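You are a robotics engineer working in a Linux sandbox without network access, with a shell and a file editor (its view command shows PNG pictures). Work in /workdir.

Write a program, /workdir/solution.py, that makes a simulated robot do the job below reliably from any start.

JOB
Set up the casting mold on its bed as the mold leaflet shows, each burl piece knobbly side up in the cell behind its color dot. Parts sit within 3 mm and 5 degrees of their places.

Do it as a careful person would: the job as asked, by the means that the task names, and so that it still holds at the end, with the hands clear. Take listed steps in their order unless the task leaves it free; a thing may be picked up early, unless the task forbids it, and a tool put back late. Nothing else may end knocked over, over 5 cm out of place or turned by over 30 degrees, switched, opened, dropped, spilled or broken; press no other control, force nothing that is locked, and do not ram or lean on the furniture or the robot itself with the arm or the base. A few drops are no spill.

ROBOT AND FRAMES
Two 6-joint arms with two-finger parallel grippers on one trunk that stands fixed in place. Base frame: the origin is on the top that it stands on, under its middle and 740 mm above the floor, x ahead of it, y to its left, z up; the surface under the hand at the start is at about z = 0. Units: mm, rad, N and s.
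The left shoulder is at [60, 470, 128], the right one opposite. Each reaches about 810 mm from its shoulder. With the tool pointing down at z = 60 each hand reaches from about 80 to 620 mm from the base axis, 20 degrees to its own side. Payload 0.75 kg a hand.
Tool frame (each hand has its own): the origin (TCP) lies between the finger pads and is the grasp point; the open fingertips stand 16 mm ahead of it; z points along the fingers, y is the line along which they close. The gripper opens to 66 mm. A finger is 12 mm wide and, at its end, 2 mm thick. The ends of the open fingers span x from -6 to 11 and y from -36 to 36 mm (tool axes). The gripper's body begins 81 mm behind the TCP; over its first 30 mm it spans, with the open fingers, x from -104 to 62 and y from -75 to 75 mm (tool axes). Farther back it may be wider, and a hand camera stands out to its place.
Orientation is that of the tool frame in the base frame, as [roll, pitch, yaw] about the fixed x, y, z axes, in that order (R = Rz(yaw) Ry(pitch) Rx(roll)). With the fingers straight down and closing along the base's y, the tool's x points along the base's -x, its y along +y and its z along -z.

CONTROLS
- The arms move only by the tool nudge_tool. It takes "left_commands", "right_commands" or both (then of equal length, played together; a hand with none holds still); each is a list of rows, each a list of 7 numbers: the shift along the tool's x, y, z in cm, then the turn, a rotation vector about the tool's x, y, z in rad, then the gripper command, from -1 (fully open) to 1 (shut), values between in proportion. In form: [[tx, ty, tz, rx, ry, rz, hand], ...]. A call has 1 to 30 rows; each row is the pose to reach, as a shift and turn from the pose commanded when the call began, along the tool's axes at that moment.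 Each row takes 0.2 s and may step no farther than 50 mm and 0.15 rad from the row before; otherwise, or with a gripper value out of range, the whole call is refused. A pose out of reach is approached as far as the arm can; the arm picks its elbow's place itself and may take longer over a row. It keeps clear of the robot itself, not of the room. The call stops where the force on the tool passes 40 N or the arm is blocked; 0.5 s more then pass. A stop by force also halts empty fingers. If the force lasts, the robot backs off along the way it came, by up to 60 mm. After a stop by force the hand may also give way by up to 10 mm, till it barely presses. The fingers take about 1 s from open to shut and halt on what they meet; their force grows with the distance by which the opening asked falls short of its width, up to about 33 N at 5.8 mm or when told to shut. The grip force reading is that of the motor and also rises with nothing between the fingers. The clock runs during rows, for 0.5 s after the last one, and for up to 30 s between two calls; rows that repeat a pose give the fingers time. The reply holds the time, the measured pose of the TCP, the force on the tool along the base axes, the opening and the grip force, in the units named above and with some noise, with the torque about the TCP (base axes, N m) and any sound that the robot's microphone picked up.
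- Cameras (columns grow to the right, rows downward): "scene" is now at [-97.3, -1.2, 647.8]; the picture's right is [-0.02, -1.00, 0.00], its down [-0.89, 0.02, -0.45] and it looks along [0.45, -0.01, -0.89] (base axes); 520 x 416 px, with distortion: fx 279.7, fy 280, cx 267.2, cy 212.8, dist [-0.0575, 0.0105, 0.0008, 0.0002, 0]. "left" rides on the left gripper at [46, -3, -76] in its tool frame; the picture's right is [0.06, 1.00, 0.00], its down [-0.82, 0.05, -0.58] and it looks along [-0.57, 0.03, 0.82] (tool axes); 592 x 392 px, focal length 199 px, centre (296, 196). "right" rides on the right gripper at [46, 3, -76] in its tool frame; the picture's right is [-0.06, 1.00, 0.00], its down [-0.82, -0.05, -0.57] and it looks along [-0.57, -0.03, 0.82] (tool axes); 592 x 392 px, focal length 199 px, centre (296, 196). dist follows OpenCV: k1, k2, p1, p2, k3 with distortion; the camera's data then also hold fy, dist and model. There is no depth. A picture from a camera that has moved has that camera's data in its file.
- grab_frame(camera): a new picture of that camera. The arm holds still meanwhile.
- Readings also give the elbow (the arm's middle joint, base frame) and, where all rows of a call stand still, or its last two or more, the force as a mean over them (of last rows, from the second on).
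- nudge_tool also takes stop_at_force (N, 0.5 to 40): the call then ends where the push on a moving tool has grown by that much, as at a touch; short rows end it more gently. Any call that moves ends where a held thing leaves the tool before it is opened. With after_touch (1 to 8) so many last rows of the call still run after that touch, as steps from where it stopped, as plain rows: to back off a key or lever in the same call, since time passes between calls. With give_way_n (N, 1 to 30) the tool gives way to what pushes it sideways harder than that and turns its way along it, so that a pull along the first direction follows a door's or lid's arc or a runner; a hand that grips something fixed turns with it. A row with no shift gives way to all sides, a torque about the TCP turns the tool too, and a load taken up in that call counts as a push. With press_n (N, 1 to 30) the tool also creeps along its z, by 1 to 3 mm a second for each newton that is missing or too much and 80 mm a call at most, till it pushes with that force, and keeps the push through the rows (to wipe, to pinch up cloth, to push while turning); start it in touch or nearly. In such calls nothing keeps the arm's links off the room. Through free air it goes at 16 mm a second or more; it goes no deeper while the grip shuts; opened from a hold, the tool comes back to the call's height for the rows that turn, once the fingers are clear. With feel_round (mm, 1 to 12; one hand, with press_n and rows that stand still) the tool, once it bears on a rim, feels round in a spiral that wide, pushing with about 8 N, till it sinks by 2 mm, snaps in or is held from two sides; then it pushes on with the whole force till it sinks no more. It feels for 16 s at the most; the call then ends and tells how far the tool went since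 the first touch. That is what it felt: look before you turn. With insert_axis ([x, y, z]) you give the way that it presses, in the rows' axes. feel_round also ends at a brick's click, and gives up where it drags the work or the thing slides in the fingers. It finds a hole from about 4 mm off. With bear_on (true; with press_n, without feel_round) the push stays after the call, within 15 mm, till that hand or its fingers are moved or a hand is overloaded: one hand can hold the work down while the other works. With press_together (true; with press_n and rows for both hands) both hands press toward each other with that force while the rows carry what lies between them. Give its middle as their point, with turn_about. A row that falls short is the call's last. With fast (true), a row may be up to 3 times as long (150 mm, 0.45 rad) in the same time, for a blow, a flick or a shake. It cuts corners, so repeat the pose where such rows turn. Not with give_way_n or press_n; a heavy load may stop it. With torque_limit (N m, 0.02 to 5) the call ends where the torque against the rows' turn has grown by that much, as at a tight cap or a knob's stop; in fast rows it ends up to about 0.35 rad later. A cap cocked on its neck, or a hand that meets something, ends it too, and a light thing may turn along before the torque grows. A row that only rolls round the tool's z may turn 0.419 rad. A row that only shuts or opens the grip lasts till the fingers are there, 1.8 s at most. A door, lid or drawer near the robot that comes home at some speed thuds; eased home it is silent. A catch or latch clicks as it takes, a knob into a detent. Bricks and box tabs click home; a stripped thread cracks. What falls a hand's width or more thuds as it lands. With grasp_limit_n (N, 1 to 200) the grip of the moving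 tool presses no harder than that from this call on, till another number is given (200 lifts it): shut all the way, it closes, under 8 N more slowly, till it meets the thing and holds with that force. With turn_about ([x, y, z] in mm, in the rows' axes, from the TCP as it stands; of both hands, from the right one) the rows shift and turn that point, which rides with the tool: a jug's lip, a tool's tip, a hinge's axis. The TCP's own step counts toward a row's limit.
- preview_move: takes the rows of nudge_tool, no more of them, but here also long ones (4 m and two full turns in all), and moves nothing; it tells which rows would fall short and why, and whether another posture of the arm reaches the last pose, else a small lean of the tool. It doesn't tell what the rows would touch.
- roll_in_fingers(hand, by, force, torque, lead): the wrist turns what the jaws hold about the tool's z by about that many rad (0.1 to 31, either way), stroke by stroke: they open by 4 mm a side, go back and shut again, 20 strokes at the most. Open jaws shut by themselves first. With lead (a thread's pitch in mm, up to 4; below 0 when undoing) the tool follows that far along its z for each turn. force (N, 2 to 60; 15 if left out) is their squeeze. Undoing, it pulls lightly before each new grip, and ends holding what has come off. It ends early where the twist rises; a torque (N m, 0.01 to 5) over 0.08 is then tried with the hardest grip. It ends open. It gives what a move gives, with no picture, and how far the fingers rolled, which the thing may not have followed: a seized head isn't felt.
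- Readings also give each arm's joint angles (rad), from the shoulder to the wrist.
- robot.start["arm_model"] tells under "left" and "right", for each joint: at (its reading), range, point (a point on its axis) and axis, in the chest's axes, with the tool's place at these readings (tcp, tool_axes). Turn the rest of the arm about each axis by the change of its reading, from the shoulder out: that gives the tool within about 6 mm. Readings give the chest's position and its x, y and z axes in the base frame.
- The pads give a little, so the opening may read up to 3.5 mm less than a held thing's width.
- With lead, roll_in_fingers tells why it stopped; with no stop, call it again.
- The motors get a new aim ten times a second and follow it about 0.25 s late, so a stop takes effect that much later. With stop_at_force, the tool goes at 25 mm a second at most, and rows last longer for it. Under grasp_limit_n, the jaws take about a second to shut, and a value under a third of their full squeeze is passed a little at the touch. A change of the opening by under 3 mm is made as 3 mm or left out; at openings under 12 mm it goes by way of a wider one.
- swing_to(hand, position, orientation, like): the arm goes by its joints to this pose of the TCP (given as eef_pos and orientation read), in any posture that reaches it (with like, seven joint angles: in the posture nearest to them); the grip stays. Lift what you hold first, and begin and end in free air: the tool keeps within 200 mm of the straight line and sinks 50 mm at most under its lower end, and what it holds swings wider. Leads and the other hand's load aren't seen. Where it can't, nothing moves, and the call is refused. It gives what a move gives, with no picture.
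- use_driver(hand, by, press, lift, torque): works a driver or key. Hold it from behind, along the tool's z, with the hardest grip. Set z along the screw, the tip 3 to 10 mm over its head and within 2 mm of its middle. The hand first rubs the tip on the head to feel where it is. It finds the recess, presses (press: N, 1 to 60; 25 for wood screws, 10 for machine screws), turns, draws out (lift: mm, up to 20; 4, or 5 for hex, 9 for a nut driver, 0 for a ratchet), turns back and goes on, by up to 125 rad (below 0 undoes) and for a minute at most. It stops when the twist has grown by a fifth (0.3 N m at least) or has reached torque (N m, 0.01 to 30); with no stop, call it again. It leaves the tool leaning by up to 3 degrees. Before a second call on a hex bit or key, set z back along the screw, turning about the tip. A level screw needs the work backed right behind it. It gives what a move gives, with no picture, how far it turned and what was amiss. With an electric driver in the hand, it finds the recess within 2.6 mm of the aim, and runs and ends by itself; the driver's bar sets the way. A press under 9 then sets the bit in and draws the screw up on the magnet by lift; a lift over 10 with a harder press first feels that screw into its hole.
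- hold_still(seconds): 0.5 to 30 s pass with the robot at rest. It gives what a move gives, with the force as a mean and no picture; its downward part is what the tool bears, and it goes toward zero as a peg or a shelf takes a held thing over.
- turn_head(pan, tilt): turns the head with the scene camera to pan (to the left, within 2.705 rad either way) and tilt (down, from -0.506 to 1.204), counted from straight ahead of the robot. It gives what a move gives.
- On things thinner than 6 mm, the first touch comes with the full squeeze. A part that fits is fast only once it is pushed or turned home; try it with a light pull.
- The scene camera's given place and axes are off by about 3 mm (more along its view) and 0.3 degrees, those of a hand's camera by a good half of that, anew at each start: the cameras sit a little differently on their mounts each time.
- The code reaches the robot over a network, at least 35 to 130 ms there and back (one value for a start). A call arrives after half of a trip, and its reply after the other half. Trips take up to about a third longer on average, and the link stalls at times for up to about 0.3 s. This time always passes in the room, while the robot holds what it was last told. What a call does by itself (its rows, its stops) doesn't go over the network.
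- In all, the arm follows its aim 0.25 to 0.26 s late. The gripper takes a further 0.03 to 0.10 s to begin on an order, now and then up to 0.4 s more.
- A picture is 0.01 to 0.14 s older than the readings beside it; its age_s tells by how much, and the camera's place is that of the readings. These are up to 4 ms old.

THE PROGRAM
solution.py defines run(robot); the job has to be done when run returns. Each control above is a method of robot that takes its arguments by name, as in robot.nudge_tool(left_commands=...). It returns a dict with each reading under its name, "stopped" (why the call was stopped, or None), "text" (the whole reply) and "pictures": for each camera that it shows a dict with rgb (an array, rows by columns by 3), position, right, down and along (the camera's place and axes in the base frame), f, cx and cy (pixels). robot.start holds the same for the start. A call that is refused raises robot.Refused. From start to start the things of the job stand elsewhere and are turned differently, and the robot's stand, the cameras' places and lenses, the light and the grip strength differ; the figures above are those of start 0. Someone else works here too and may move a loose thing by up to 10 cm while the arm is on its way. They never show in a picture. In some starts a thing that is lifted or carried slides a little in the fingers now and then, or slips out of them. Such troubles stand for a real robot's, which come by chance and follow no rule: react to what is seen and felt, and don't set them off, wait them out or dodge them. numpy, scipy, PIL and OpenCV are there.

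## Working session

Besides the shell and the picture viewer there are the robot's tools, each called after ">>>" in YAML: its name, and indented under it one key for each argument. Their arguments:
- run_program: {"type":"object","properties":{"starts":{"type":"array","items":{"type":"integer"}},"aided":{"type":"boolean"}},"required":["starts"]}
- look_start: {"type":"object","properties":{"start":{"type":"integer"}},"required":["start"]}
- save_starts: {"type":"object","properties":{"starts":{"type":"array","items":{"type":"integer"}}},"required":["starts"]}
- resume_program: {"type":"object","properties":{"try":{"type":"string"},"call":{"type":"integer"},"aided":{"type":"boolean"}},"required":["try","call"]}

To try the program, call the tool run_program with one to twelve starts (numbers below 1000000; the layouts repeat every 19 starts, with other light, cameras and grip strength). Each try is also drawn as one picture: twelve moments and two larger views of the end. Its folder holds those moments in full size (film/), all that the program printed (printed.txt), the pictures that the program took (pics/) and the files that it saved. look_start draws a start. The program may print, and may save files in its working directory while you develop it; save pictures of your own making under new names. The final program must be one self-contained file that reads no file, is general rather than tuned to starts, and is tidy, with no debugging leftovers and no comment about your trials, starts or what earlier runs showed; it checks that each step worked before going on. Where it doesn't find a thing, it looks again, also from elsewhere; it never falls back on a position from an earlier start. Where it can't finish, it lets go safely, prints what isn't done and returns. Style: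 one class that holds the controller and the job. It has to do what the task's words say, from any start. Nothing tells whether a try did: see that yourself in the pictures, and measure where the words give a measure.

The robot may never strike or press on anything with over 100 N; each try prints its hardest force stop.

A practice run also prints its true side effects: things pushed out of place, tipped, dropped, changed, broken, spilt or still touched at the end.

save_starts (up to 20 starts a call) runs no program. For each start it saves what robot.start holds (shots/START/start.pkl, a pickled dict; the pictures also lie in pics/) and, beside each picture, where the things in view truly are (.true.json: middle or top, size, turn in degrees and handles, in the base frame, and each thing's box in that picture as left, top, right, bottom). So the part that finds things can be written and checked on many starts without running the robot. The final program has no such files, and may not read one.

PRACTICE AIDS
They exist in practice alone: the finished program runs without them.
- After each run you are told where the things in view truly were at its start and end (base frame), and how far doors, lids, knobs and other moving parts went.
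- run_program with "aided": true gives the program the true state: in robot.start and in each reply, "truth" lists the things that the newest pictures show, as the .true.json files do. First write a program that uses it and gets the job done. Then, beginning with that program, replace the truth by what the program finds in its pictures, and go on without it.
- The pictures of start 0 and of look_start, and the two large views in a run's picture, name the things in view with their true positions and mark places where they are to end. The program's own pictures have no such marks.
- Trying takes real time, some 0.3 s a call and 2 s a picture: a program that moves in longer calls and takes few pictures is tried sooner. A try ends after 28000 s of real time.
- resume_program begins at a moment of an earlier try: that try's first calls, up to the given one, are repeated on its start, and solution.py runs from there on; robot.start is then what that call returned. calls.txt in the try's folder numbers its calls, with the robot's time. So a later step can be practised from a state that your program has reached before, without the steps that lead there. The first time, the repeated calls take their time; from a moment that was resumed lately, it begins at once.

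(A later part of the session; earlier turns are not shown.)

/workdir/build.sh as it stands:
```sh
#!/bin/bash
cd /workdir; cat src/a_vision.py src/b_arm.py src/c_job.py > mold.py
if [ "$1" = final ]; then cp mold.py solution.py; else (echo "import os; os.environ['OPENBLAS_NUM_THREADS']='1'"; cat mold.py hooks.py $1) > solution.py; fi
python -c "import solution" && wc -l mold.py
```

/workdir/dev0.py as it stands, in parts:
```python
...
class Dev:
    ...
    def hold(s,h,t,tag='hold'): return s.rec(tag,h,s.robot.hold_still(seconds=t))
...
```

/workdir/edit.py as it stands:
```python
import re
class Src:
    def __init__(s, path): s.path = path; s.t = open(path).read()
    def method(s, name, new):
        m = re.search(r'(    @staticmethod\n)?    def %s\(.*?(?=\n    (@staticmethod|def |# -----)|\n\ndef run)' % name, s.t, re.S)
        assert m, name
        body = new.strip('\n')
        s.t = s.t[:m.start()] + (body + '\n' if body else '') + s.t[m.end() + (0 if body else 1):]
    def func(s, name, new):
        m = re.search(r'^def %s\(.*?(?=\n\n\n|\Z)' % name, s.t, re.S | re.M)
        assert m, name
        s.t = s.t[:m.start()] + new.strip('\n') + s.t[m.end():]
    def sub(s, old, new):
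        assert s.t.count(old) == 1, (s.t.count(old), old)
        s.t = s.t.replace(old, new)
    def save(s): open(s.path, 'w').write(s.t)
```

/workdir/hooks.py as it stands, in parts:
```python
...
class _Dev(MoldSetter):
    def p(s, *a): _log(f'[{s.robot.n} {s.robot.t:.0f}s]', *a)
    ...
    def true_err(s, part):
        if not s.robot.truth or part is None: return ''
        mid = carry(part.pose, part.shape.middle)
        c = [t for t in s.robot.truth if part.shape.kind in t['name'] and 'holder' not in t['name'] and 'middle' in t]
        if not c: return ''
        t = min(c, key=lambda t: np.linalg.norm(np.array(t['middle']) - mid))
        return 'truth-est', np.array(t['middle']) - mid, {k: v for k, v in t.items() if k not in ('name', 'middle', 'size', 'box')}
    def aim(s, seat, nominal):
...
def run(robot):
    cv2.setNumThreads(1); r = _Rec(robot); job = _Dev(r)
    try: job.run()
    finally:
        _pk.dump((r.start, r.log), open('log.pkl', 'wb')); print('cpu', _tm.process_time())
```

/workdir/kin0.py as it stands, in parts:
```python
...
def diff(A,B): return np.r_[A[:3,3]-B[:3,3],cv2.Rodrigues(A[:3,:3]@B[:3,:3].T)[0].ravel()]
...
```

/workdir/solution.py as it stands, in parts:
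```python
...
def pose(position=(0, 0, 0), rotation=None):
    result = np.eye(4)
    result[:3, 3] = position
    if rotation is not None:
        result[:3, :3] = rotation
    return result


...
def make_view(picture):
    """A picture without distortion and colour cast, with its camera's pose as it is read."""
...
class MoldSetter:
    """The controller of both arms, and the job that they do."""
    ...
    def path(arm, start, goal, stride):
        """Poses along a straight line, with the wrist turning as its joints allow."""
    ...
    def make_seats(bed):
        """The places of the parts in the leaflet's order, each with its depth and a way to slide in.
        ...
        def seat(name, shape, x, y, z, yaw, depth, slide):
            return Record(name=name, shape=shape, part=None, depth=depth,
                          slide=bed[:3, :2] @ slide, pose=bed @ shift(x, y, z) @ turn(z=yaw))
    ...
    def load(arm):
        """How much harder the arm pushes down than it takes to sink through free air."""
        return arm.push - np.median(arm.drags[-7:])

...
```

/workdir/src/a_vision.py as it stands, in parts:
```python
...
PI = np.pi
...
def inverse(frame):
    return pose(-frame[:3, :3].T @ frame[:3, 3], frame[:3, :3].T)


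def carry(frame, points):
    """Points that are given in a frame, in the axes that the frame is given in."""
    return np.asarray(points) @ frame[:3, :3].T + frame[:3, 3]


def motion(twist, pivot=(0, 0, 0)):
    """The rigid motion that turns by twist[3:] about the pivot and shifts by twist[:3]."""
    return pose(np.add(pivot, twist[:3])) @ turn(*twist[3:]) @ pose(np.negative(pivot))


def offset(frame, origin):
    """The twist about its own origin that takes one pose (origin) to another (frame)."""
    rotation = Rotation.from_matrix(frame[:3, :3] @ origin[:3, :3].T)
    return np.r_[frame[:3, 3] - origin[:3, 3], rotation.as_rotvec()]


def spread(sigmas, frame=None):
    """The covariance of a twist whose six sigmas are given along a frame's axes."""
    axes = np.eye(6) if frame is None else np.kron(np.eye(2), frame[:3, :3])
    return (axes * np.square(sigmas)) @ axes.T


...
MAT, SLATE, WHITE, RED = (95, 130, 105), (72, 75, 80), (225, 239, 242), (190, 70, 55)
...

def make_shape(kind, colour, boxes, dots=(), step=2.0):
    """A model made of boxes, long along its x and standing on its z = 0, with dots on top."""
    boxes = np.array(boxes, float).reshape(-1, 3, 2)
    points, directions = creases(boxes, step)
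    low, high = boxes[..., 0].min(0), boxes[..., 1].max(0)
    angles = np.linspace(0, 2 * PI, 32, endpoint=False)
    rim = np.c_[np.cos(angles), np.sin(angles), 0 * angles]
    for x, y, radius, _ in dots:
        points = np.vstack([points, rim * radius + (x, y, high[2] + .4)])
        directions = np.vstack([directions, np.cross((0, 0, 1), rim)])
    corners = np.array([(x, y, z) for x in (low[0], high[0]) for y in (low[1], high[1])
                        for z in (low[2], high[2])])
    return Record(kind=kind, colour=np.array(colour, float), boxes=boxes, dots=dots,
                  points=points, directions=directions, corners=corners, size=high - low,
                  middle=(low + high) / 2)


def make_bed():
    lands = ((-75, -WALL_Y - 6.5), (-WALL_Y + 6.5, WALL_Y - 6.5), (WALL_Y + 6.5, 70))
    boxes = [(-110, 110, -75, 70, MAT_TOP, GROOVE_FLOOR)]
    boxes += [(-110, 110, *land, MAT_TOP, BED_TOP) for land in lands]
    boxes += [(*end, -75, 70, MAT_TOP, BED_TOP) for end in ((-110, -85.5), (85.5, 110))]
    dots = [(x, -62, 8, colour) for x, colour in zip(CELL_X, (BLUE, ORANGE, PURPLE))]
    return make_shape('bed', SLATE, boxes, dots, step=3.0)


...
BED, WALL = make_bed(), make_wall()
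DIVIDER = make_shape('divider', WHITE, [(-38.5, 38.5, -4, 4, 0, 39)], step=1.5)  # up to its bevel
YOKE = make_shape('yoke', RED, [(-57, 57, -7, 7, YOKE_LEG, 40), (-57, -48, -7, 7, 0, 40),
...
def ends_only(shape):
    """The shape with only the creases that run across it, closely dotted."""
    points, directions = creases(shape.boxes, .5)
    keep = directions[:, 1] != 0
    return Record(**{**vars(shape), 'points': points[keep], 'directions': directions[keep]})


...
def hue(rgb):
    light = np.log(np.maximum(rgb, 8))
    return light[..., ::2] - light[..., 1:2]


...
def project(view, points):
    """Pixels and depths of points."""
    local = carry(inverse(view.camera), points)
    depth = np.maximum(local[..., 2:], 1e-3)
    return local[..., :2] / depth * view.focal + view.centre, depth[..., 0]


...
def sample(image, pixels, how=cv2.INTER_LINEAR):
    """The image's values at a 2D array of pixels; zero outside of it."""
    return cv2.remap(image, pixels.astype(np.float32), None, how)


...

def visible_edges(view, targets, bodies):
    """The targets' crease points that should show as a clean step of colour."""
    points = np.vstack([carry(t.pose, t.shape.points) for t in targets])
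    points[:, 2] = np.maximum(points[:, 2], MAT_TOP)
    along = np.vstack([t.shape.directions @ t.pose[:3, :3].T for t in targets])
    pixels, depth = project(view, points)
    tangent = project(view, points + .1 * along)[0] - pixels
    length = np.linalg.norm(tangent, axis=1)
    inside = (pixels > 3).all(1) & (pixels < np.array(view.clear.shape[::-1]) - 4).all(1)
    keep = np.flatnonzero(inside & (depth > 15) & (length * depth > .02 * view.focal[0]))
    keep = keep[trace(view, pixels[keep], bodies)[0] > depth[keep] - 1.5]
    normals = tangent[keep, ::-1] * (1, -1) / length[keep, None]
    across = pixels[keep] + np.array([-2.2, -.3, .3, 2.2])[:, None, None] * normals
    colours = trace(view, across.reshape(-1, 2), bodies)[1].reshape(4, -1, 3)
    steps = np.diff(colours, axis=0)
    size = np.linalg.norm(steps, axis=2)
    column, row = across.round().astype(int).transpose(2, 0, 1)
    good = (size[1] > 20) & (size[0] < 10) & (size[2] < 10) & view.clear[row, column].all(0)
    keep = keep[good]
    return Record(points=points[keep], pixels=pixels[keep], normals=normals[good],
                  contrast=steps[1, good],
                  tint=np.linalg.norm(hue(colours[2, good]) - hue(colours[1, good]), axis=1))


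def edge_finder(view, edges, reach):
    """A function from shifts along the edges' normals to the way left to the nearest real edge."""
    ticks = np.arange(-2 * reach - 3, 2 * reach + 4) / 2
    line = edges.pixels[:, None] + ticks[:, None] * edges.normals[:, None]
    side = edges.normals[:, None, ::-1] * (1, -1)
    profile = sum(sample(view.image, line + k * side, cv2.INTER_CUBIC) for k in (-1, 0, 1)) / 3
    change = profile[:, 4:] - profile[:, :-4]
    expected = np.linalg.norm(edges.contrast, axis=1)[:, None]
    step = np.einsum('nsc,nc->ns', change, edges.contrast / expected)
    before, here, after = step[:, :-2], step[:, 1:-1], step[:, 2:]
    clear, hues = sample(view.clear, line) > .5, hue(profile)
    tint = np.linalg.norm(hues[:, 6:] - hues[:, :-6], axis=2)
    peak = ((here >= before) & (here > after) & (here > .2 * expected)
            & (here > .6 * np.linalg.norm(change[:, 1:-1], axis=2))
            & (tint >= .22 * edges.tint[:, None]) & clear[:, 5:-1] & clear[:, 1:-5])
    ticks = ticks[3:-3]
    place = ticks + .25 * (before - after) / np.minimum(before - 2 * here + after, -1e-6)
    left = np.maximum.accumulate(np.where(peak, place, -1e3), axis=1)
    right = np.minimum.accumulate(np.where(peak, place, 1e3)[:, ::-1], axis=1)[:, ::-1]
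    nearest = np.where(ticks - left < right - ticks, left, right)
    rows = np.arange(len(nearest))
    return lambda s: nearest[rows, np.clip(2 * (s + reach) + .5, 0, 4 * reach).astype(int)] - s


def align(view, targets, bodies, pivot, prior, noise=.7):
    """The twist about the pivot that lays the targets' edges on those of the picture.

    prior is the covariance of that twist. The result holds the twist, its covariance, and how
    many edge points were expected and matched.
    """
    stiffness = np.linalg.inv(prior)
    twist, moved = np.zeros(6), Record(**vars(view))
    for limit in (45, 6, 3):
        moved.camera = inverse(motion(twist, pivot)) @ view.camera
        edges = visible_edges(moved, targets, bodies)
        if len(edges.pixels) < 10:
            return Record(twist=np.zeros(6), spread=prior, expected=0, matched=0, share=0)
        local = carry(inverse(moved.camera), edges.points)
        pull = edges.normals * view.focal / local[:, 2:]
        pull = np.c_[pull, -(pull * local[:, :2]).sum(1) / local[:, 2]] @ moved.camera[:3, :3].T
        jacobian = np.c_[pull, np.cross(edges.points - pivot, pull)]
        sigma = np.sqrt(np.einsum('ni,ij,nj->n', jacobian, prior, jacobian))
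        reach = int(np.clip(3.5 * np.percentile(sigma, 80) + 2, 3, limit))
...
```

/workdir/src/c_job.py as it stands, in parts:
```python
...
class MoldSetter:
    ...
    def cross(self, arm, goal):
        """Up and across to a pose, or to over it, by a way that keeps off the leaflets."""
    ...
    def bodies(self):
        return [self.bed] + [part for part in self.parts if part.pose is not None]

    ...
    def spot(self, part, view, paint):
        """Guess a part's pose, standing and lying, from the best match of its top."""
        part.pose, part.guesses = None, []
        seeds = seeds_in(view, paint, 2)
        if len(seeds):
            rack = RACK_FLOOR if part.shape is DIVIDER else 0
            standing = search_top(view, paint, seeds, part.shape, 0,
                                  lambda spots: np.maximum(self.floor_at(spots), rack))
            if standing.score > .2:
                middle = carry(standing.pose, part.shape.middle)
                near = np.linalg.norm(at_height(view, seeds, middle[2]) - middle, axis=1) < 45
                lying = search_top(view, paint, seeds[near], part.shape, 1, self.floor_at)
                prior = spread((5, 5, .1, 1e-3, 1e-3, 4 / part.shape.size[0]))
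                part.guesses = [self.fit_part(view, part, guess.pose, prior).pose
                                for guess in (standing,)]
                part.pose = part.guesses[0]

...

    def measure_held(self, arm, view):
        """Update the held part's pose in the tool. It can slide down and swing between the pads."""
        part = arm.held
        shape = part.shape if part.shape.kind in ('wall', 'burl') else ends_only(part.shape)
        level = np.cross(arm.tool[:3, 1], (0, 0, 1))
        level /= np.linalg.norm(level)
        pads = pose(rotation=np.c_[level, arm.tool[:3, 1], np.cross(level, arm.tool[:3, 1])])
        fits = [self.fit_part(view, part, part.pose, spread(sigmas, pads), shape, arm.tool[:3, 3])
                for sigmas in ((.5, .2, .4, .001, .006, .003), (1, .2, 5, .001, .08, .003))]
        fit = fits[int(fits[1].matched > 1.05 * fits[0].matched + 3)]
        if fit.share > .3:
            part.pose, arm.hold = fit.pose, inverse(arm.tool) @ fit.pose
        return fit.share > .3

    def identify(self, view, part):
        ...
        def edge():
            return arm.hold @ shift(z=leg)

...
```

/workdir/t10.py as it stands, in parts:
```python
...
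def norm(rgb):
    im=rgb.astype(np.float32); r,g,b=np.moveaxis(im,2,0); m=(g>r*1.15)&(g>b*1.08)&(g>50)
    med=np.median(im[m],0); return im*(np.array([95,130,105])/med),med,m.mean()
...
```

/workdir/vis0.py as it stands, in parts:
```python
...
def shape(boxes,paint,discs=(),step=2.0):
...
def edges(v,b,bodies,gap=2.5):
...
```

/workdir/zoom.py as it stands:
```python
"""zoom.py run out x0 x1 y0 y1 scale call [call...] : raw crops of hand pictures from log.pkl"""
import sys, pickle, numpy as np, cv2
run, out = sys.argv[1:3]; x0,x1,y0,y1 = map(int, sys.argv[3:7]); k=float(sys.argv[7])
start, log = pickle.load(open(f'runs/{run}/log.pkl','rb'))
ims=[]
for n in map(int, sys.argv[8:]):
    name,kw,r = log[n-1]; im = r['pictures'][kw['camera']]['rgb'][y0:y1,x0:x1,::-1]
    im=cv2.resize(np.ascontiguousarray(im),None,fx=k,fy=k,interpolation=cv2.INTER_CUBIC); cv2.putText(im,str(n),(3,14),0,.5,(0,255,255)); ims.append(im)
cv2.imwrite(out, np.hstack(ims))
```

View /workdir/tmp/z1.png

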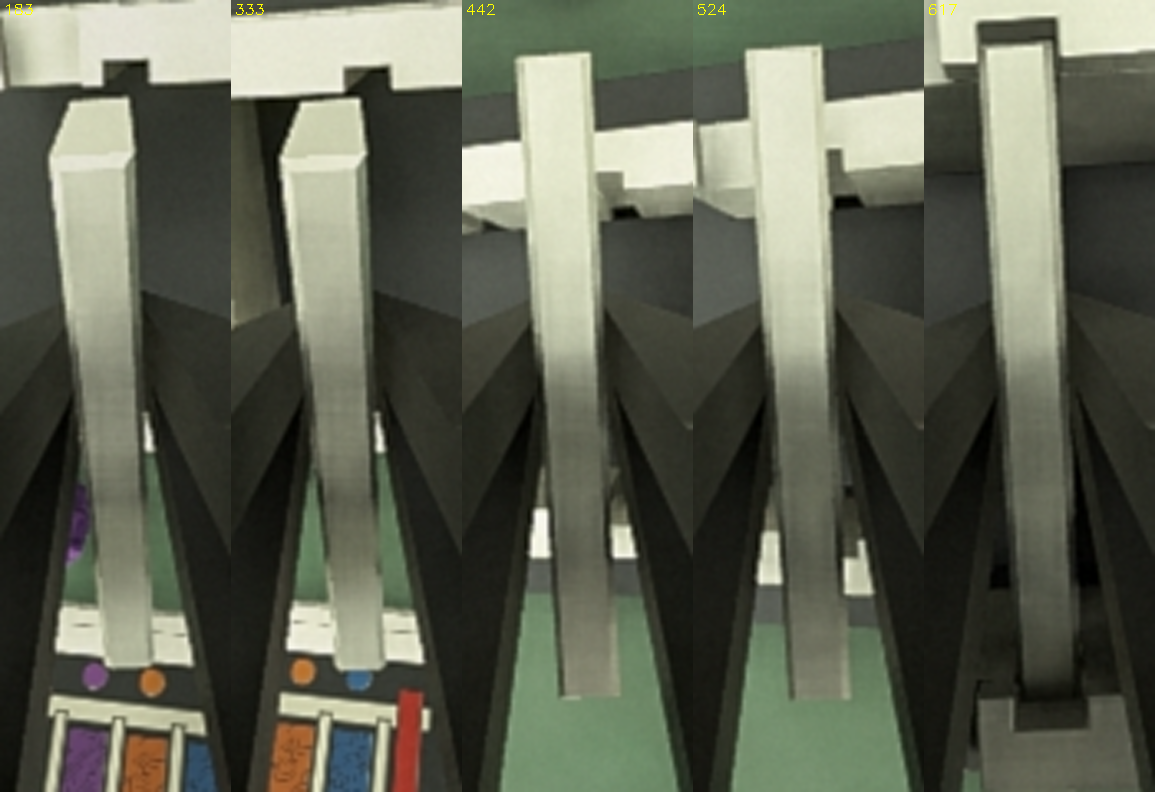

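```bash
cd /workdir && ls runs/015_start4/dbg | tail -14 | tr '\n' ' '; python zoom.py 015_start4 tmp/z1.png 216 376 60 330 2 629 646 651 680
```

```text
0569_right.jpg 0576_right.jpg 0617_right.jpg 0622_right.jpg 0622_seat.jpg 0627_id.jpg 0627_right.jpg 0632_id.jpg 0632_right.jpg 0646_right.jpg 0651_right.jpg 0680_right.jpg 0680_seat.jpg 0683_scene.jpg Traceback (most recent call last):
  File "/workdir/zoom.py", line 7, in <module>
    name,kw,r = log[n-1]; im = r['pictures'][kw['camera']]['rgb'][y0:y1,x0:x1,::-1]
                                             ~~^^^^^^^^^^
KeyError: 'camera'
```

View /workdir/tmp/z1.png

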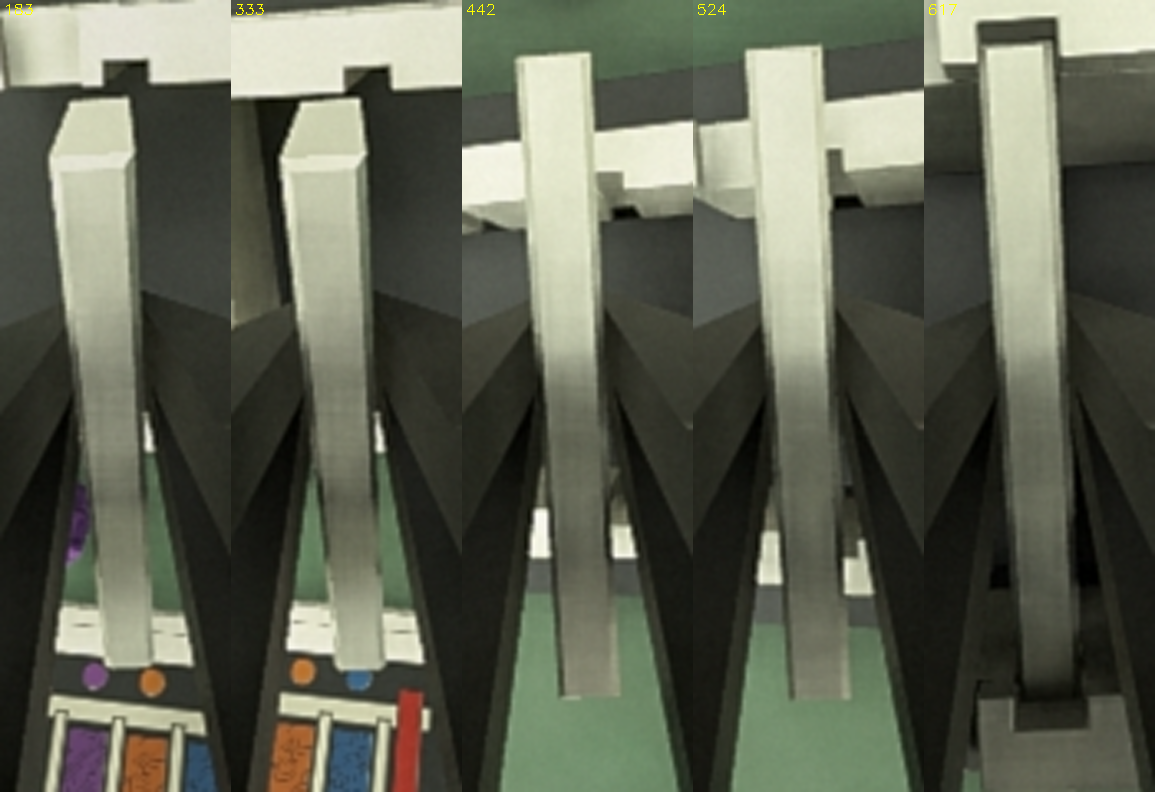

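```bash
cd /workdir && python zoom.py 015_start4 tmp/z1.png 186 406 60 260 1.8 632 646 680 && python - <<'E'
import cv2,numpy as np
a=cv2.imread('/workdir/tmp/z1.png')
b=np.hstack([cv2.resize(cv2.imread(f'/workdir/runs/015_start4/dbg/{n}.jpg')[120:520,372:812],None,fx=.9,fy=.9) for n in ('0632_id','0646_right','0680_seat')])
cv2.imwrite('/workdir/tmp/z2.png',np.vstack([a,b]))
E
```

```text
(no output)
```

View /workdir/tmp/z2.png

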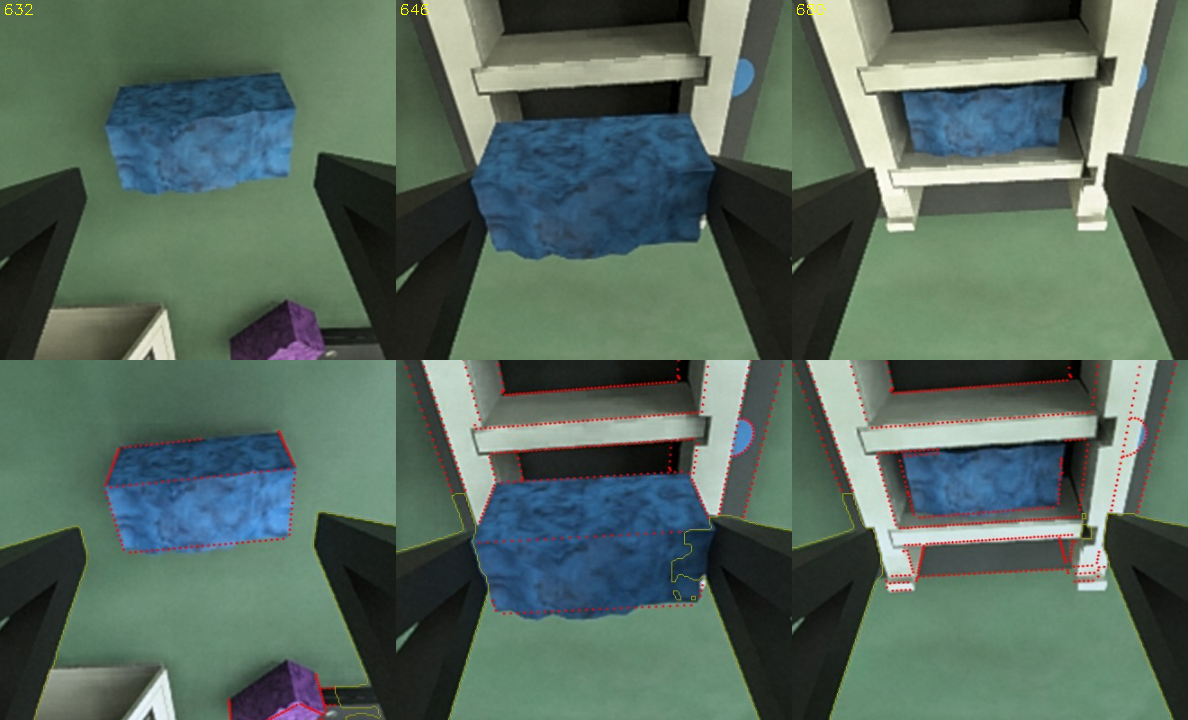

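```bash
cd /workdir && sed -i "s/ and 'middle' in t\]/ and 'centre' in t]/; s/np.array(t\['middle'\])/np.array(t['centre'])/g; s/('name', 'middle', 'size', 'box')/('name', 'centre', 'size', 'box', 'foot_top_z')/" hooks.py && cat > replay.py <<'E'
"""replay.py RUN : rerun that run's own solution.py on its log; dump cases (one per picture use) to tmp/cases_RUN.pkl"""
import sys, os, pickle, importlib.util, numpy as np, tempfile, copy
def cases(run):
    out = f'/workdir/tmp/cases_{run}.pkl'
    if os.path.exists(out): return pickle.load(open(out, 'rb'))
    start, log = pickle.load(open(f'/workdir/runs/{run}/log.pkl', 'rb'))
    spec = importlib.util.spec_from_file_location('old', f'/workdir/runs/{run}/solution.py'); m = importlib.util.module_from_spec(spec); spec.loader.exec_module(m)
    class End(BaseException): pass
    class Fake:
        class Refused(Exception): pass
        def __init__(s): s.start = start; s.n = 0
        def __getattr__(s, name):
            def call(**kw):
                if s.n >= len(log) or log[s.n][0] != name: raise End
                s.n += 1; return log[s.n - 1][2]
            return call
    f = Fake(); res = []
    def snap(job, what, view, part, arm=None, **k):
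        res.append(dict(what=what, n=f.n, picture=log[f.n - 1][2]['pictures'], camera=view.camera.copy(), clear=view.clear > .5, index=[i for i, p in enumerate(job.parts) if p is part][0],
            poses=[None if p.pose is None else p.pose.copy() for p in job.parts], bed=job.bed.pose, tool=arm and arm.tool.copy(), hold=arm and arm.hold.copy(), truth=log[f.n - 1][2].get('truth'), **k))
    class J(m.MoldSetter):
        def measure_held(s, arm, view, *a, **k):
            snap(s, 'held', view, arm.held, arm); return super().measure_held(arm, view, *a, **k)
        def identify(s, view, part, *a, **k):
            snap(s, 'id', view, part); return super().identify(view, part, *a, **k)
        def is_seated(s, view, part, seat, *a, **k):
            snap(s, 'seat', view, part, seat=seat.pose); return super().is_seated(view, part, seat, *a, **k)
    try: J(f).run()
    except End: pass
    print(run, 'replayed', f.n, 'of', len(log)); pickle.dump(res, open(out, 'wb')); return res
def restore(M, c):
    """A job of module M in the state of a case: (job, view, part, arm)."""
    R = M.Record; job = M.MoldSetter.__new__(M.MoldSetter)
    job.bed = R(shape=M.BED, pose=c['bed']); job.seats = job.make_seats(c['bed']); job.leaflets = []
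    job.parts = [R(shape=s, pose=p, guesses=[], seat=None) for s, p in zip([M.WALL] * 2 + [M.DIVIDER] * 4 + M.BURLS + [M.YOKE] * 2, c['poses'])]
    view = M.make_view(next(iter(c['picture'].values()))); view.camera = c['camera'].copy(); view.clear = np.float32(c['clear'])
    part = job.parts[c['index']]
    return job, view, part, R(held=part, tool=c['tool'], hold=c['hold'])
if __name__ == '__main__':
    for r in sys.argv[1:]: print(len(cases(r)))
E
python replay.py 015_start4 014_start4 013_start4 012_start4 010_start4 010_start1 2>&1 | tail -20
```

```text
Trouble: the far wall does not go in
Trouble: the far wall does not go in
Trouble: the far wall does not go in
013_start4 replayed 828 of 828
54
Trouble: the near wall does not go in
Trouble: the wall is not where it was seen
Trouble: the wall is not where it was seen
012_start4 replayed 374 of 374
16
Trouble: the near wall does not go in
Trouble: no way to bring the wall to its place
Trouble: the far wall does not go in
010_start4 replayed 575 of 575
38
Trouble: the divider is not seen in the fingers
Trouble: no steady view of the divider
Trouble: no steady view of the divider
010_start1 replayed 230 of 230
27
```

```bash
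cd /workdir && cat > e1.py <<'E'
from edit import Src
s = Src('src/a_vision.py')
s.func('creases', '''
def creases(boxes):
    """The ends of the creases of a union of boxes."""
    grid = [np.unique(boxes[:, axis]) for axis in range(3)]
    cells = np.stack(np.meshgrid(*[(g[1:] + g[:-1]) / 2 for g in grid], indexing='ij'), -1)
    cells = cells[..., None, :]
    solid = np.pad(((cells > boxes[..., 0]) & (cells < boxes[..., 1])).all(-1).any(-1), 1)
    lines = []
    for a, b, c in ((0, 1, 2), (1, 2, 0), (2, 0, 1)):
        bend = np.diff(np.diff(solid.transpose(a, b, c).astype(int), axis=1), axis=2) != 0
        for j, k in zip(*np.nonzero(bend.any(0))):
            for ends in grid[a][np.flatnonzero(np.diff(bend[:, j, k]))].reshape(-1, 2):
                line = np.zeros((2, 3))
                line[:, a], line[:, b], line[:, c] = ends, grid[b][j], grid[c][k]
                lines.append(line)
    return lines


def ring(x, y, z):
    """The sides of a level polygon with these corners."""
    corners = np.c_[x, y, np.full(len(x), z)]
    return list(zip(corners, np.roll(corners, 1, axis=0)))
''')
s.func('make_shape', '''
def make_shape(kind, colour, boxes, dots=(), lines=(), steps=(2, 2, 2)):
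    """A model made of boxes, long along its x and standing on its z = 0, with dots on top.

    Its creases and the further lines are sampled at a step that depends on their direction.
    """
    boxes = np.array(boxes, float).reshape(-1, 3, 2)
    low, high = boxes[..., 0].min(0), boxes[..., 1].max(0)
    lines = creases(boxes) + list(lines)
    angles = np.linspace(0, 2 * PI, 32, endpoint=False)
    for x, y, radius, _ in dots:
        lines += ring(x + radius * np.cos(angles), y + radius * np.sin(angles), high[2] + .4)
    points, directions = [], []
    for first, last in lines:
        length = np.linalg.norm(last - first)
        direction = (last - first) / length
        step = steps[np.abs(direction).argmax()]
        count = max(1, int((length - 1) / step))
        points += [(first + last) / 2 + (k - (count - 1) / 2) * step * direction for k in range(count)]
        directions += [direction] * count
    corners = np.array([(x, y, z) for x in (low[0], high[0]) for y in (low[1], high[1])
                        for z in (low[2], high[2])])
    return Record(kind=kind, colour=np.array(colour, float), boxes=boxes, dots=dots,
                  points=np.array(points), directions=np.array(directions), corners=corners,
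                  size=high - low, middle=(low + high) / 2)
''')
s.sub("dots, step=3.0)", "dots, steps=(3, 3, 3))")
s.sub("DIVIDER = make_shape('divider', WHITE, [(-38.5, 38.5, -4, 4, 0, 39)], step=1.5)  # up to its bevel",
"""DIVIDER = make_shape('divider', WHITE, [(-38.5, 38.5, -4, 4, 0, 39)], steps=(2, .5, 2),
                     lines=ring((-37.5, 37.5, 37.5, -37.5), (-3, -3, 3, 3), 40))  # a bevelled top""")
import re
s.t = re.sub(r'def ends_only.*?\n\n\n', '', s.t, flags=re.S)
s.sub('''def visible_edges(view, targets, bodies):
    """The targets' crease points that should show as a clean step of colour."""''',
'''def visible_edges(view, targets, bodies, blind=False):
    """The targets' crease points that should show as a clean step of colour.

    Blind, all points in sight are given, and no step is foretold for them.
    """''')
s.sub('''    across = pixels[keep] + np.array([-2.2''', '''    if blind:
        return Record(points=points[keep], pixels=pixels[keep], normals=normals, contrast=None)
    across = pixels[keep] + np.array([-2.2''')
s.func('edge_finder', '''
def edge_finder(view, edges, reach):
    """A function from shifts along the edges' normals to the way left to the nearest real edge."""
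    ticks = np.arange(-2 * reach - 3, 2 * reach + 4) / 2
    line = edges.pixels[:, None] + ticks[:, None] * edges.normals[:, None]
    side = edges.normals[:, None, ::-1] * (1, -1)
    profile = sum(sample(view.image, line + k * side, cv2.INTER_CUBIC) for k in (-1, 0, 1)) / 3
    if edges.contrast is None:
        step = np.linalg.norm(profile[:, 3:-1] - profile[:, 1:-3], axis=2)
        real = step[:, 1:-1] > 12
    else:
        change = profile[:, 4:] - profile[:, :-4]
        expected = np.linalg.norm(edges.contrast, axis=1)[:, None]
        step = np.einsum('nsc,nc->ns', change, edges.contrast / expected)
        clear, hues = sample(view.clear, line) > .5, hue(profile)
        tint = np.linalg.norm(hues[:, 6:] - hues[:, :-6], axis=2)
        real = ((step > np.maximum(.2 * expected, .6 * np.linalg.norm(change, axis=2)))[:, 1:-1]
                & (tint >= .22 * edges.tint[:, None]) & clear[:, 5:-1] & clear[:, 1:-5])
    before, here, after = step[:, :-2], step[:, 1:-1], step[:, 2:]
    peak = real & (here >= before) & (here > after)
    ticks = ticks[3:-3]
    place = ticks + .25 * (before - after) / np.minimum(before - 2 * here + after, -1e-6)
    left = np.maximum.accumulate(np.where(peak, place, -1e3), axis=1)
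    right = np.minimum.accumulate(np.where(peak, place, 1e3)[:, ::-1], axis=1)[:, ::-1]
    nearest = np.where(ticks - left < right - ticks, left, right)
    rows = np.arange(len(nearest))
    return lambda s: nearest[rows, np.clip(2 * (s + reach) + .5, 0, 4 * reach).astype(int)] - s
''')
s.sub("prior, noise=.7):", "prior, noise=.7, blind=False):")
s.sub("edges = visible_edges(moved, targets, bodies)", "edges = visible_edges(moved, targets, bodies, blind)")
s.save()
s = Src('src/c_job.py')
s.method('fit_part', '''
    def fit_part(self, view, part, guess, prior, pivot=None, blind=False):
        """The pose near the guess at which the part fits the picture best."""
        trial = Record(shape=part.shape, pose=guess)
        pivot = carry(guess, part.shape.middle) if pivot is None else pivot
        others = [body for body in self.bodies() if body is not part]
        fit = align(view, [trial], [trial] + others, pivot, prior, blind=blind)
        fit.pose = motion(fit.twist, pivot) @ guess
        return fit
''')
s.method('measure_held', '''
    def measure_held(self, arm, view):
        """Update the held part's pose in the tool. It can slide down and swing between the pads."""
        part = arm.held
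        level = np.cross(arm.tool[:3, 1], (0, 0, 1))
        level /= np.linalg.norm(level)
        pads = pose(rotation=np.c_[level, arm.tool[:3, 1], np.cross(level, arm.tool[:3, 1])])
        fits = [self.fit_part(view, part, part.pose, spread(sigmas, pads), arm.tool[:3, 3], True)
                for sigmas in ((.5, .2, .4, .002, .006, .003), (1.5, .2, 5, .002, .06, .003))]
        fit = fits[int(fits[1].matched > 1.05 * fits[0].matched + 3)]
        if fit.share > .3:
            part.pose, arm.hold = fit.pose, inverse(arm.tool) @ fit.pose
        return fit.share > .3
''')
s.save()
E
python e1.py && ./build.sh && cat > t23.py <<'E'
import sys, numpy as np, time
import mold as M, replay
np.set_printoptions(precision=1, suppress=True, linewidth=200)
D = np.array([1,1,1,57.3,57.3,57.3])
kind = sys.argv[1]
rng = np.random.default_rng(1)
for run in sys.argv[2:]:
    ref = {}
    for c in replay.cases(run):
        if c['what'] != 'held': continue
        job, view, part, arm = replay.restore(M, c)
        if part.shape.kind != kind: continue
        ref.setdefault(c['index'], c['hold'])
        h0 = ref[c['index']]
        out = []
        for k in range(4):
            p0 = arm.tool @ h0
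            tw = np.zeros(6) if k == 0 else np.r_[rng.normal(0,1), 0, rng.uniform(3,9), 0, rng.normal(0,.04), 0]
            part.pose = M.motion(np.kron(np.eye(2), p0[:3,:3]) @ tw, arm.tool[:3,3]) @ p0; arm.hold = M.inverse(arm.tool) @ part.pose
            fits=[]; A=M.align
            def spy(*a, **k): f=A(*a,**k); fits.append(f); return f
            M.align=spy; ok = job.measure_held(arm, view); M.align=A
            e = M.offset(M.inverse(h0) @ arm.hold, np.eye(4)) * D
            out.append('%s%.0f,%.0f/%d %4.1f %4.1f %4.1f' % ('' if ok else 'X', fits[0].matched, fits[-1].matched, fits[-1].expected, e[0], e[2], e[4]))
        print(run[:3], c['n'], c['index'], ' | '.join(out))
E
python t23.py divider 015_start4 010_start1
```

```text
1242 mold.py
015 183 4 190,200/218  0.3  0.6 -0.1 | 162,200/218  0.2  1.7 -0.2 | 201,200/218 -1.7  3.5  1.7 | 177,199/218  0.2  1.7 -0.2
015 192 4 188,190/218  0.4  1.4 -0.3 | 149,183/216  0.2  2.7 -0.4 | 153,189/218  0.2  1.6 -0.2 | 171,189/218  0.3  1.5 -0.2
015 196 4 184,193/218  0.3  0.7 -0.0 | 183,193/218 -0.1  3.5 -0.2 | 177,193/218  0.1  1.9 -0.1 | 124,192/218  0.1  2.0 -0.1
015 202 4 185,194/227  0.4  1.4 -0.3 | 177,194/227 -1.2  2.8  1.3 | 125,187/218  0.3  1.6 -0.2 | 137,194/227 -1.2  2.8  1.2
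015 205 4 188,198/223 -0.2  1.1  0.5 | 181,198/223 -0.5  2.4  0.6 | 147,193/217  0.3  1.7 -0.3 | 149,198/223 -0.5  2.4  0.6
015 212 4 189,198/226  0.3  1.4 -0.3 | 130,191/218  0.2  1.6 -0.2 | 171,198/226 -1.0  2.6  1.1 | 147,197/226 -1.0  2.6  1.1
015 216 4 188,195/217  0.4  0.7 -0.1 | 160,202/224 -0.7  2.6  0.8 | 157,195/217  0.3  1.7 -0.2 | 145,195/217  0.3  1.7 -0.2
015 221 4 194,199/224  0.3  1.4 -0.2 | 166,195/218  0.2  1.6 -0.2 | 131,194/217  0.3  1.6 -0.2 | 126,194/218  0.2  1.6 -0.2
015 233 4 140,178/212  1.4  2.8 -4.2 | 153,177/212  1.1  3.0 -3.9 | 131,178/212  1.4  2.8 -4.2 | 153,177/212  1.3  2.8 -4.2
015 240 4 144,180/212  0.9  3.1 -3.6 | 146,170/212  4.9  4.0 -9.4 | 137,171/212  4.9  4.0 -9.4 | 173,180/212  0.4  4.1  0.7
015 274 4 166,183/198  0.4  3.1 -2.3 | 168,183/198  0.4  3.1 -2.3 | 150,183/198  0.4  3.0 -2.4 | 171,183/198  0.4  3.1 -2.3
015 333 5 195,201/224  0.0  1.4 -0.4 | 166,201/224 -1.0  2.4  0.7 | 161,201/224 -1.0  2.4  0.7 | 151,195/218 -0.0  1.5 -0.3
015 339 5 198,198/218  0.0  1.3 -0.3 | 133,198/218 -0.1  1.5 -0.3 | 145,205/225 -1.1  2.3  0.7 | 130,198/218 -0.1  1.5 -0.3
015 352 5 199,201/216  0.2  1.6 -1.2 | 176,200/216 -0.9  2.6 -0.2 | 129,197/212  0.2  1.7 -1.3 | 162,198/212  0.2  1.7 -1.3
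015 362 5 190,190/212  0.3  1.5 -1.2 | 165,191/212  0.2  2.0 -1.4 | 154,196/219 -1.3  2.9  0.3 | 153,189/212  0.2  2.5 -1.5
015 372 5 195,197/213  0.3  1.5 -1.2 | 135,196/212  0.4  1.6 -1.4 | 178,197/213  0.3  1.7 -1.3 | 172,197/213  0.3  1.7 -1.3
015 379 5 187,190/215  0.0  1.8 -1.0 | 184,161/212 -0.3  2.6  0.7 | 150,163/212  7.3  1.5 -10.6 | 148,161/212  6.3  7.0 -10.6
015 412 5 159,173/198 -0.3  2.7 -2.6 | 150,173/198 -0.4  2.8 -2.4 | 153,173/198 -0.2  2.6 -2.7 | 128,172/198 -0.3  2.7 -2.6
015 442 2 163,165/200  0.3  0.9  0.0 | 146,167/200 -0.3  2.1  0.9 | 110,161/200  0.0  1.8  1.3 | 131,162/200 -0.0  1.6  1.3
015 449 2 165,169/200  0.3  1.0  0.0 | 146,169/200 -0.4  2.1  1.1 | 94,169/200 -0.4  2.1  1.0 | 136,170/200 -0.5  2.2  1.2
015 487 2 172,178/199  0.5  1.4 -0.1 | 175,181/200  1.6  2.5 -1.9 | 126,174/200  1.0  2.7 -0.3 | 169,181/200  0.9  4.5 -3.4
015 519 3 148,157/200  0.1  0.9  0.1 | 158,158/200 -0.8  3.4  2.6 | 151,158/200  1.0  5.0  0.1 | 130,156/200 -0.0  3.1  0.9
015 524 3 149,159/200  0.2  0.8  0.1 | 142,158/200 -0.2  3.3  1.4 | 143,156/200 -0.0  3.2  1.0 | 156,158/200  1.8  3.9 -2.7
015 566 3 158,175/198  0.0  4.0 -0.1 | 107,178/200 -0.2  4.5 -0.6 | 110,177/200 -0.0  4.0 -0.0 | 174,178/200  1.0  5.5 -2.5
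015 569 3 159,163/200  0.5  1.9 -0.1 | 98,164/200  0.5  2.9  0.7 | 103,163/200  0.4  2.8  0.9 | 103,163/200  0.6  2.9  0.6
015 576 3 159,165/200  0.5  1.9 -0.1 | 100,165/200  0.0  2.7  1.6 | 104,166/200  0.3  2.9  1.1 | 135,165/200  0.6  2.7  0.3
015 617 3 152,172/185  0.8  3.7 -1.2 | 115,182/199  0.5  3.5 -0.7 | 117,182/200  0.5  3.5 -0.5 | 112,182/200  0.4  3.5 -0.2
010 182 3 166,185/214  1.0  2.5  0.4 | 138,185/214  1.0  2.5  0.4 | 187,186/214  1.2  2.9 -1.2 | 185,186/214  1.2  3.0 -1.1
010 185 3 177,197/215  1.3  2.4  0.1 | 165,197/215  1.3  2.4  0.1 | 169,197/215  1.3  2.4  0.1 | 200,197/215  1.5  2.8 -1.6
```

```bash
cd /workdir && python - <<'E'
import pickle, numpy as np, cv2, mold as M
np.set_printoptions(precision=1, suppress=True)
start, log = pickle.load(open('runs/015_start4/log.pkl','rb'))
# gap closing readings
for i,(n,kw,r) in enumerate(log):
    if n=='nudge_tool':
        k=[k for k in kw if k.endswith('commands')][0]; h=k.split('_')[0]
        if kw[k][0][6]==1 and i and 'left_eef_pos' in log[i-1][2] and log[i-1][2][h+'_finger_gap']>r[h+'_finger_gap']+3:
            print(i+1,h,np.array(r[h+'_eef_pos'])-log[i-1][2][h+'_eef_pos'], r[h+'_finger_gap'])
sc=[r['pictures']['scene'] for n,kw,r in log if n=='grab_frame' and kw['camera']=='scene'][0]
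v=M.make_view(sc); im=cv2.resize(v.image[...,::-1].clip(0,255).astype(np.uint8),None,fx=3,fy=3,interpolation=cv2.INTER_CUBIC)
a=np.linspace(0,6.28,60)
for z,c in ((0,(0,0,255)),(100,(0,255,255)),(200,(255,0,0))):
    for u in M.project(v,np.c_[35*np.cos(a),35*np.sin(a),z+0*a])[0]: cv2.circle(im,tuple((u*3+1).astype(int)),1,c,-1)
print(v.camera[:3,3])
im=im[800:,600:1000]
ims=[im]
for n in (421,424,497):
    if log[n-1][0]=='grab_frame': ims.append(cv2.resize(log[n-1][2]['pictures']['right']['rgb'][...,::-1],None,fx=im.shape[0]/392,fy=im.shape[0]/392)); break
cv2.imwrite('tmp/z1.png',np.hstack(ims))
E
```

```text
55 left [-0.5  0.1 -0.7] 11.1
121 left [ 0.  -0.1 -0.2] 11.1
178 right [ 0.  -0.9 -1.5] 6.7
302 right [ 0.   0.2 -0.1] 20.7
328 right [ 0.1 -0.6 -1.2] 6.7
436 right [ 0.2 -0.2 -1. ] 6.7
514 right [-0.2 -1.2 -1.8] 6.7
640 right [-0.8  0.1 -0.4] 57.0
[-93.6  -0.  651.3]
```

View /workdir/tmp/z1.png

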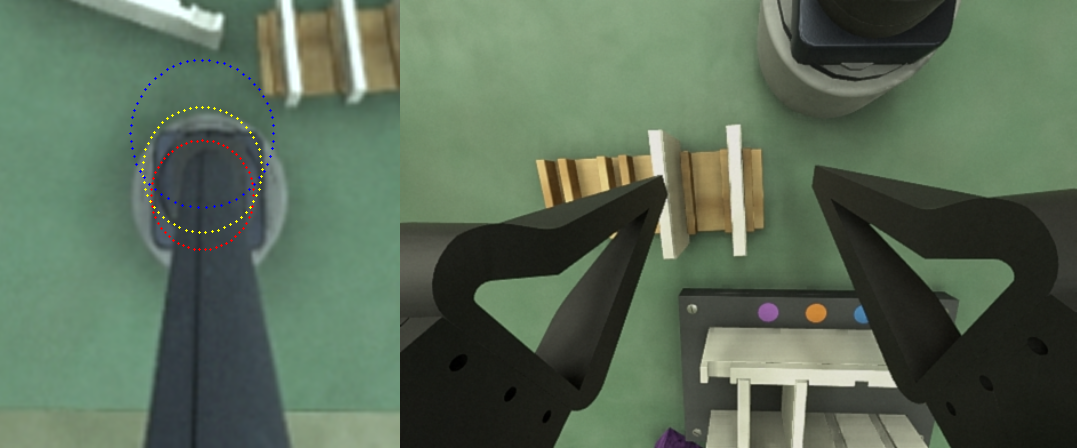

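```bash
cd /workdir && python - <<'E'
import pickle, numpy as np, json, glob
start, log = pickle.load(open('runs/015_start4/log.pkl','rb'))
for n in (301,302,303):
    r=log[n-1][2]; print(n, r['time'], r['right_finger_gap'], r['right_gripper_force'], r['text'][:150].replace('\n',' | '))
print(log[177][2]['time']-log[176][2]['time'])
for s in range(19):
    T={}
    for f in glob.glob(f'shots/{s}/pics/*.true.json'):
        for t in json.load(open(f))['things']: T[(t['name'],tuple(t['centre']))]=t
    def L(k): return ' '.join('(%d,%d|%d)'%(*t['centre'][:2],t.get('yaw',0)) for (n,_),t in sorted(T.items()) if k in n)
    print(s,'B',L('bed'),'D',L('mold divider'),'\n    W',L('side wall'),'Y',L('yoke'),'U',L('burl'))
E
```

```text
301 459.2 31.8 0.0 time: 459.2 | left_eef_pos: [240.7, 507.0, 169.7] | left_orientation: [3.131, 0.0, 3.102] | left_wrist_force: [-0.3, 0.1, 0.0] | left_mean force: [0.29, 0.5, 
302 460.4 20.7 33.1 time: 460.4 | left_eef_pos: [240.7, 507.0, 169.7] | left_orientation: [3.131, 0.0, 3.102] | left_wrist_force: [0.5, 0.4, -0.5] | left_mean force: [0.09, -0.27
303 467.0 61.8 0.1 time: 467.0 | left_eef_pos: [240.7, 507.0, 169.7] | left_orientation: [3.131, 0.0, 3.102] | left_wrist_force: [-0.8, 0.3, 0.3] | left_mean force: [-0.03, -0.0
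1.3000000000000114
0 B  D (179,-144|-61) (200,-183|-61) (221,-222|-61) (242,-260|-61) 
    W (106,113|-127) (214,269|-102) Y (349,245|-125) (501,302|134) U (429,-136|-101) (423,-270|-146) (417,51|-141)
1 B  D (117,-165|-58) (140,-203|-58) (164,-240|-58) (187,-277|-58) 
    W (228,264|-44) (360,315|93) Y (384,149|-156) (539,343|159) U (295,-294|34) (378,-269|174) (344,-177|-148)
2 B  D (223,-280|-101) (232,-237|-101) (241,-193|-101) (249,-150|-101) 
    W (143,122|52) (144,266|-154) Y (313,278|-22) (519,361|98) U (452,-198|-103) (349,-212|85) (346,-141|-89)
3 B  D (241,-158|-86) (245,-201|-86) (248,-245|-86) (251,-289|-86) 
    W (284,268|-72) (443,374|-177) Y (394,182|102) (452,270|128) U (336,-175|144) (459,-294|150) (417,-52|-26)
4 B  D (102,-56|-87) (105,-100|-87) (107,-144|-87) (110,-188|-87) 
    W (139,72|-109) (258,218|-79) Y (384,81|159) (487,367|-46) U (402,-266|-88) (210,-369|146) (360,-114|143)
5 B  D (98,-293|-111) (114,-252|-111) (130,-211|-111) (145,-170|-111) 
    W (157,208|90) (221,323|-88) Y (283,174|103) (312,347|136) U (300,-275|-68) (220,-328|159) (278,-178|-73)
6 B  D (115,-188|-56) (139,-225|-56) (164,-262|-56) (188,-298|-56) 
    W (203,266|-125) (368,120|-45) Y (127,93|66) (353,382|131) U (302,-227|-147) (229,-429|156) (393,-88|-58)
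7 B  D (218,-379|-118) (239,-340|-118) (259,-301|-118) (280,-262|-118) 
    W (159,201|126) (195,-41|81) Y (426,129|148) (447,259|-104) U (435,-265|99) (457,-333|102) (428,-209|-65)
8 B  D (166,-356|-101) (174,-313|-101) (183,-270|-101) (191,-227|-101) 
    W (184,54|77) (201,290|-88) Y (378,263|92) (491,306|163) U (297,-304|-53) (319,-374|-71) (388,-226|-71)
9 B  D (153,-60|-66) (171,-100|-66) (189,-140|-66) (207,-180|-66) 
    W (132,93|6) (328,287|-134) Y (438,-10|32) (450,175|-168) U (316,-139|-89) (504,-229|141) (429,-109|76)
10 B  D (178,-342|-127) (205,-307|-127) (231,-272|-127) (258,-237|-127) 
    W (138,87|-74) (220,199|101) Y (192,-91|-41) (327,167|52) U (346,-251|-73) (526,-284|115) (420,-183|-136)
11 B  D (132,-213|-79) (140,-256|-79) (149,-299|-79) (157,-342|-79) 
    W (153,67|-158) (401,259|36) Y (247,175|92) (376,-17|168) U (240,-320|-92) (262,-418|144) (326,-249|-77)
12 B  D (147,-148|-53) (173,-183|-53) (200,-218|-53) (226,-253|-53) 
    W (205,103|2) (246,270|114) Y (252,153|-89) (443,207|-94) U (347,-321|-73) (458,-408|52) (392,-189|-87)
13 B  D (92,-122|-73) (105,-164|-73) (118,-206|-73) (131,-248|-73) 
    W (76,167|113) (287,224|-23) Y (387,104|-18) (486,335|-47) U (388,-176|152) (229,-305|-21) (246,-152|-97)
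14 B  D (183,-236|-73) (197,-278|-73) (210,-320|-73) (223,-362|-73) 
    W (110,30|104) (420,277|-14) Y (57,201|2) (261,238|-74) U (327,-248|92) (309,-348|-54) (304,-192|94)
15 B  D (193,-235|-96) (197,-192|-96) (202,-148|-96) (206,-104|-96) 
    W (169,32|119) (258,325|23) Y (410,153|39) (513,320|-105) U (301,-228|-60) (286,-327|-62) (414,-110|-131)
16 B  D (217,-261|-109) (231,-220|-109) (246,-178|-109) (260,-137|-109) 
    W (133,171|-93) (294,270|-109) Y (389,263|137) (515,323|-50) U (350,-190|-83) (350,-281|-63) (347,-109|-95)
17 B  D (236,-413|-110) (251,-371|-110) (266,-330|-110) (281,-289|-110) 
    W (162,22|38) (288,138|2) Y (363,232|29) (423,55|176) U (417,-321|83) (470,-371|-94) (449,-216|-124)
18 B  D (200,-274|-103) (209,-231|-103) (219,-188|-103) (229,-145|-103) 
    W (62,205|105) (322,328|-9) Y (195,238|157) (299,423|95) U (362,-204|9) (359,-301|56) (314,-89|-69)
```

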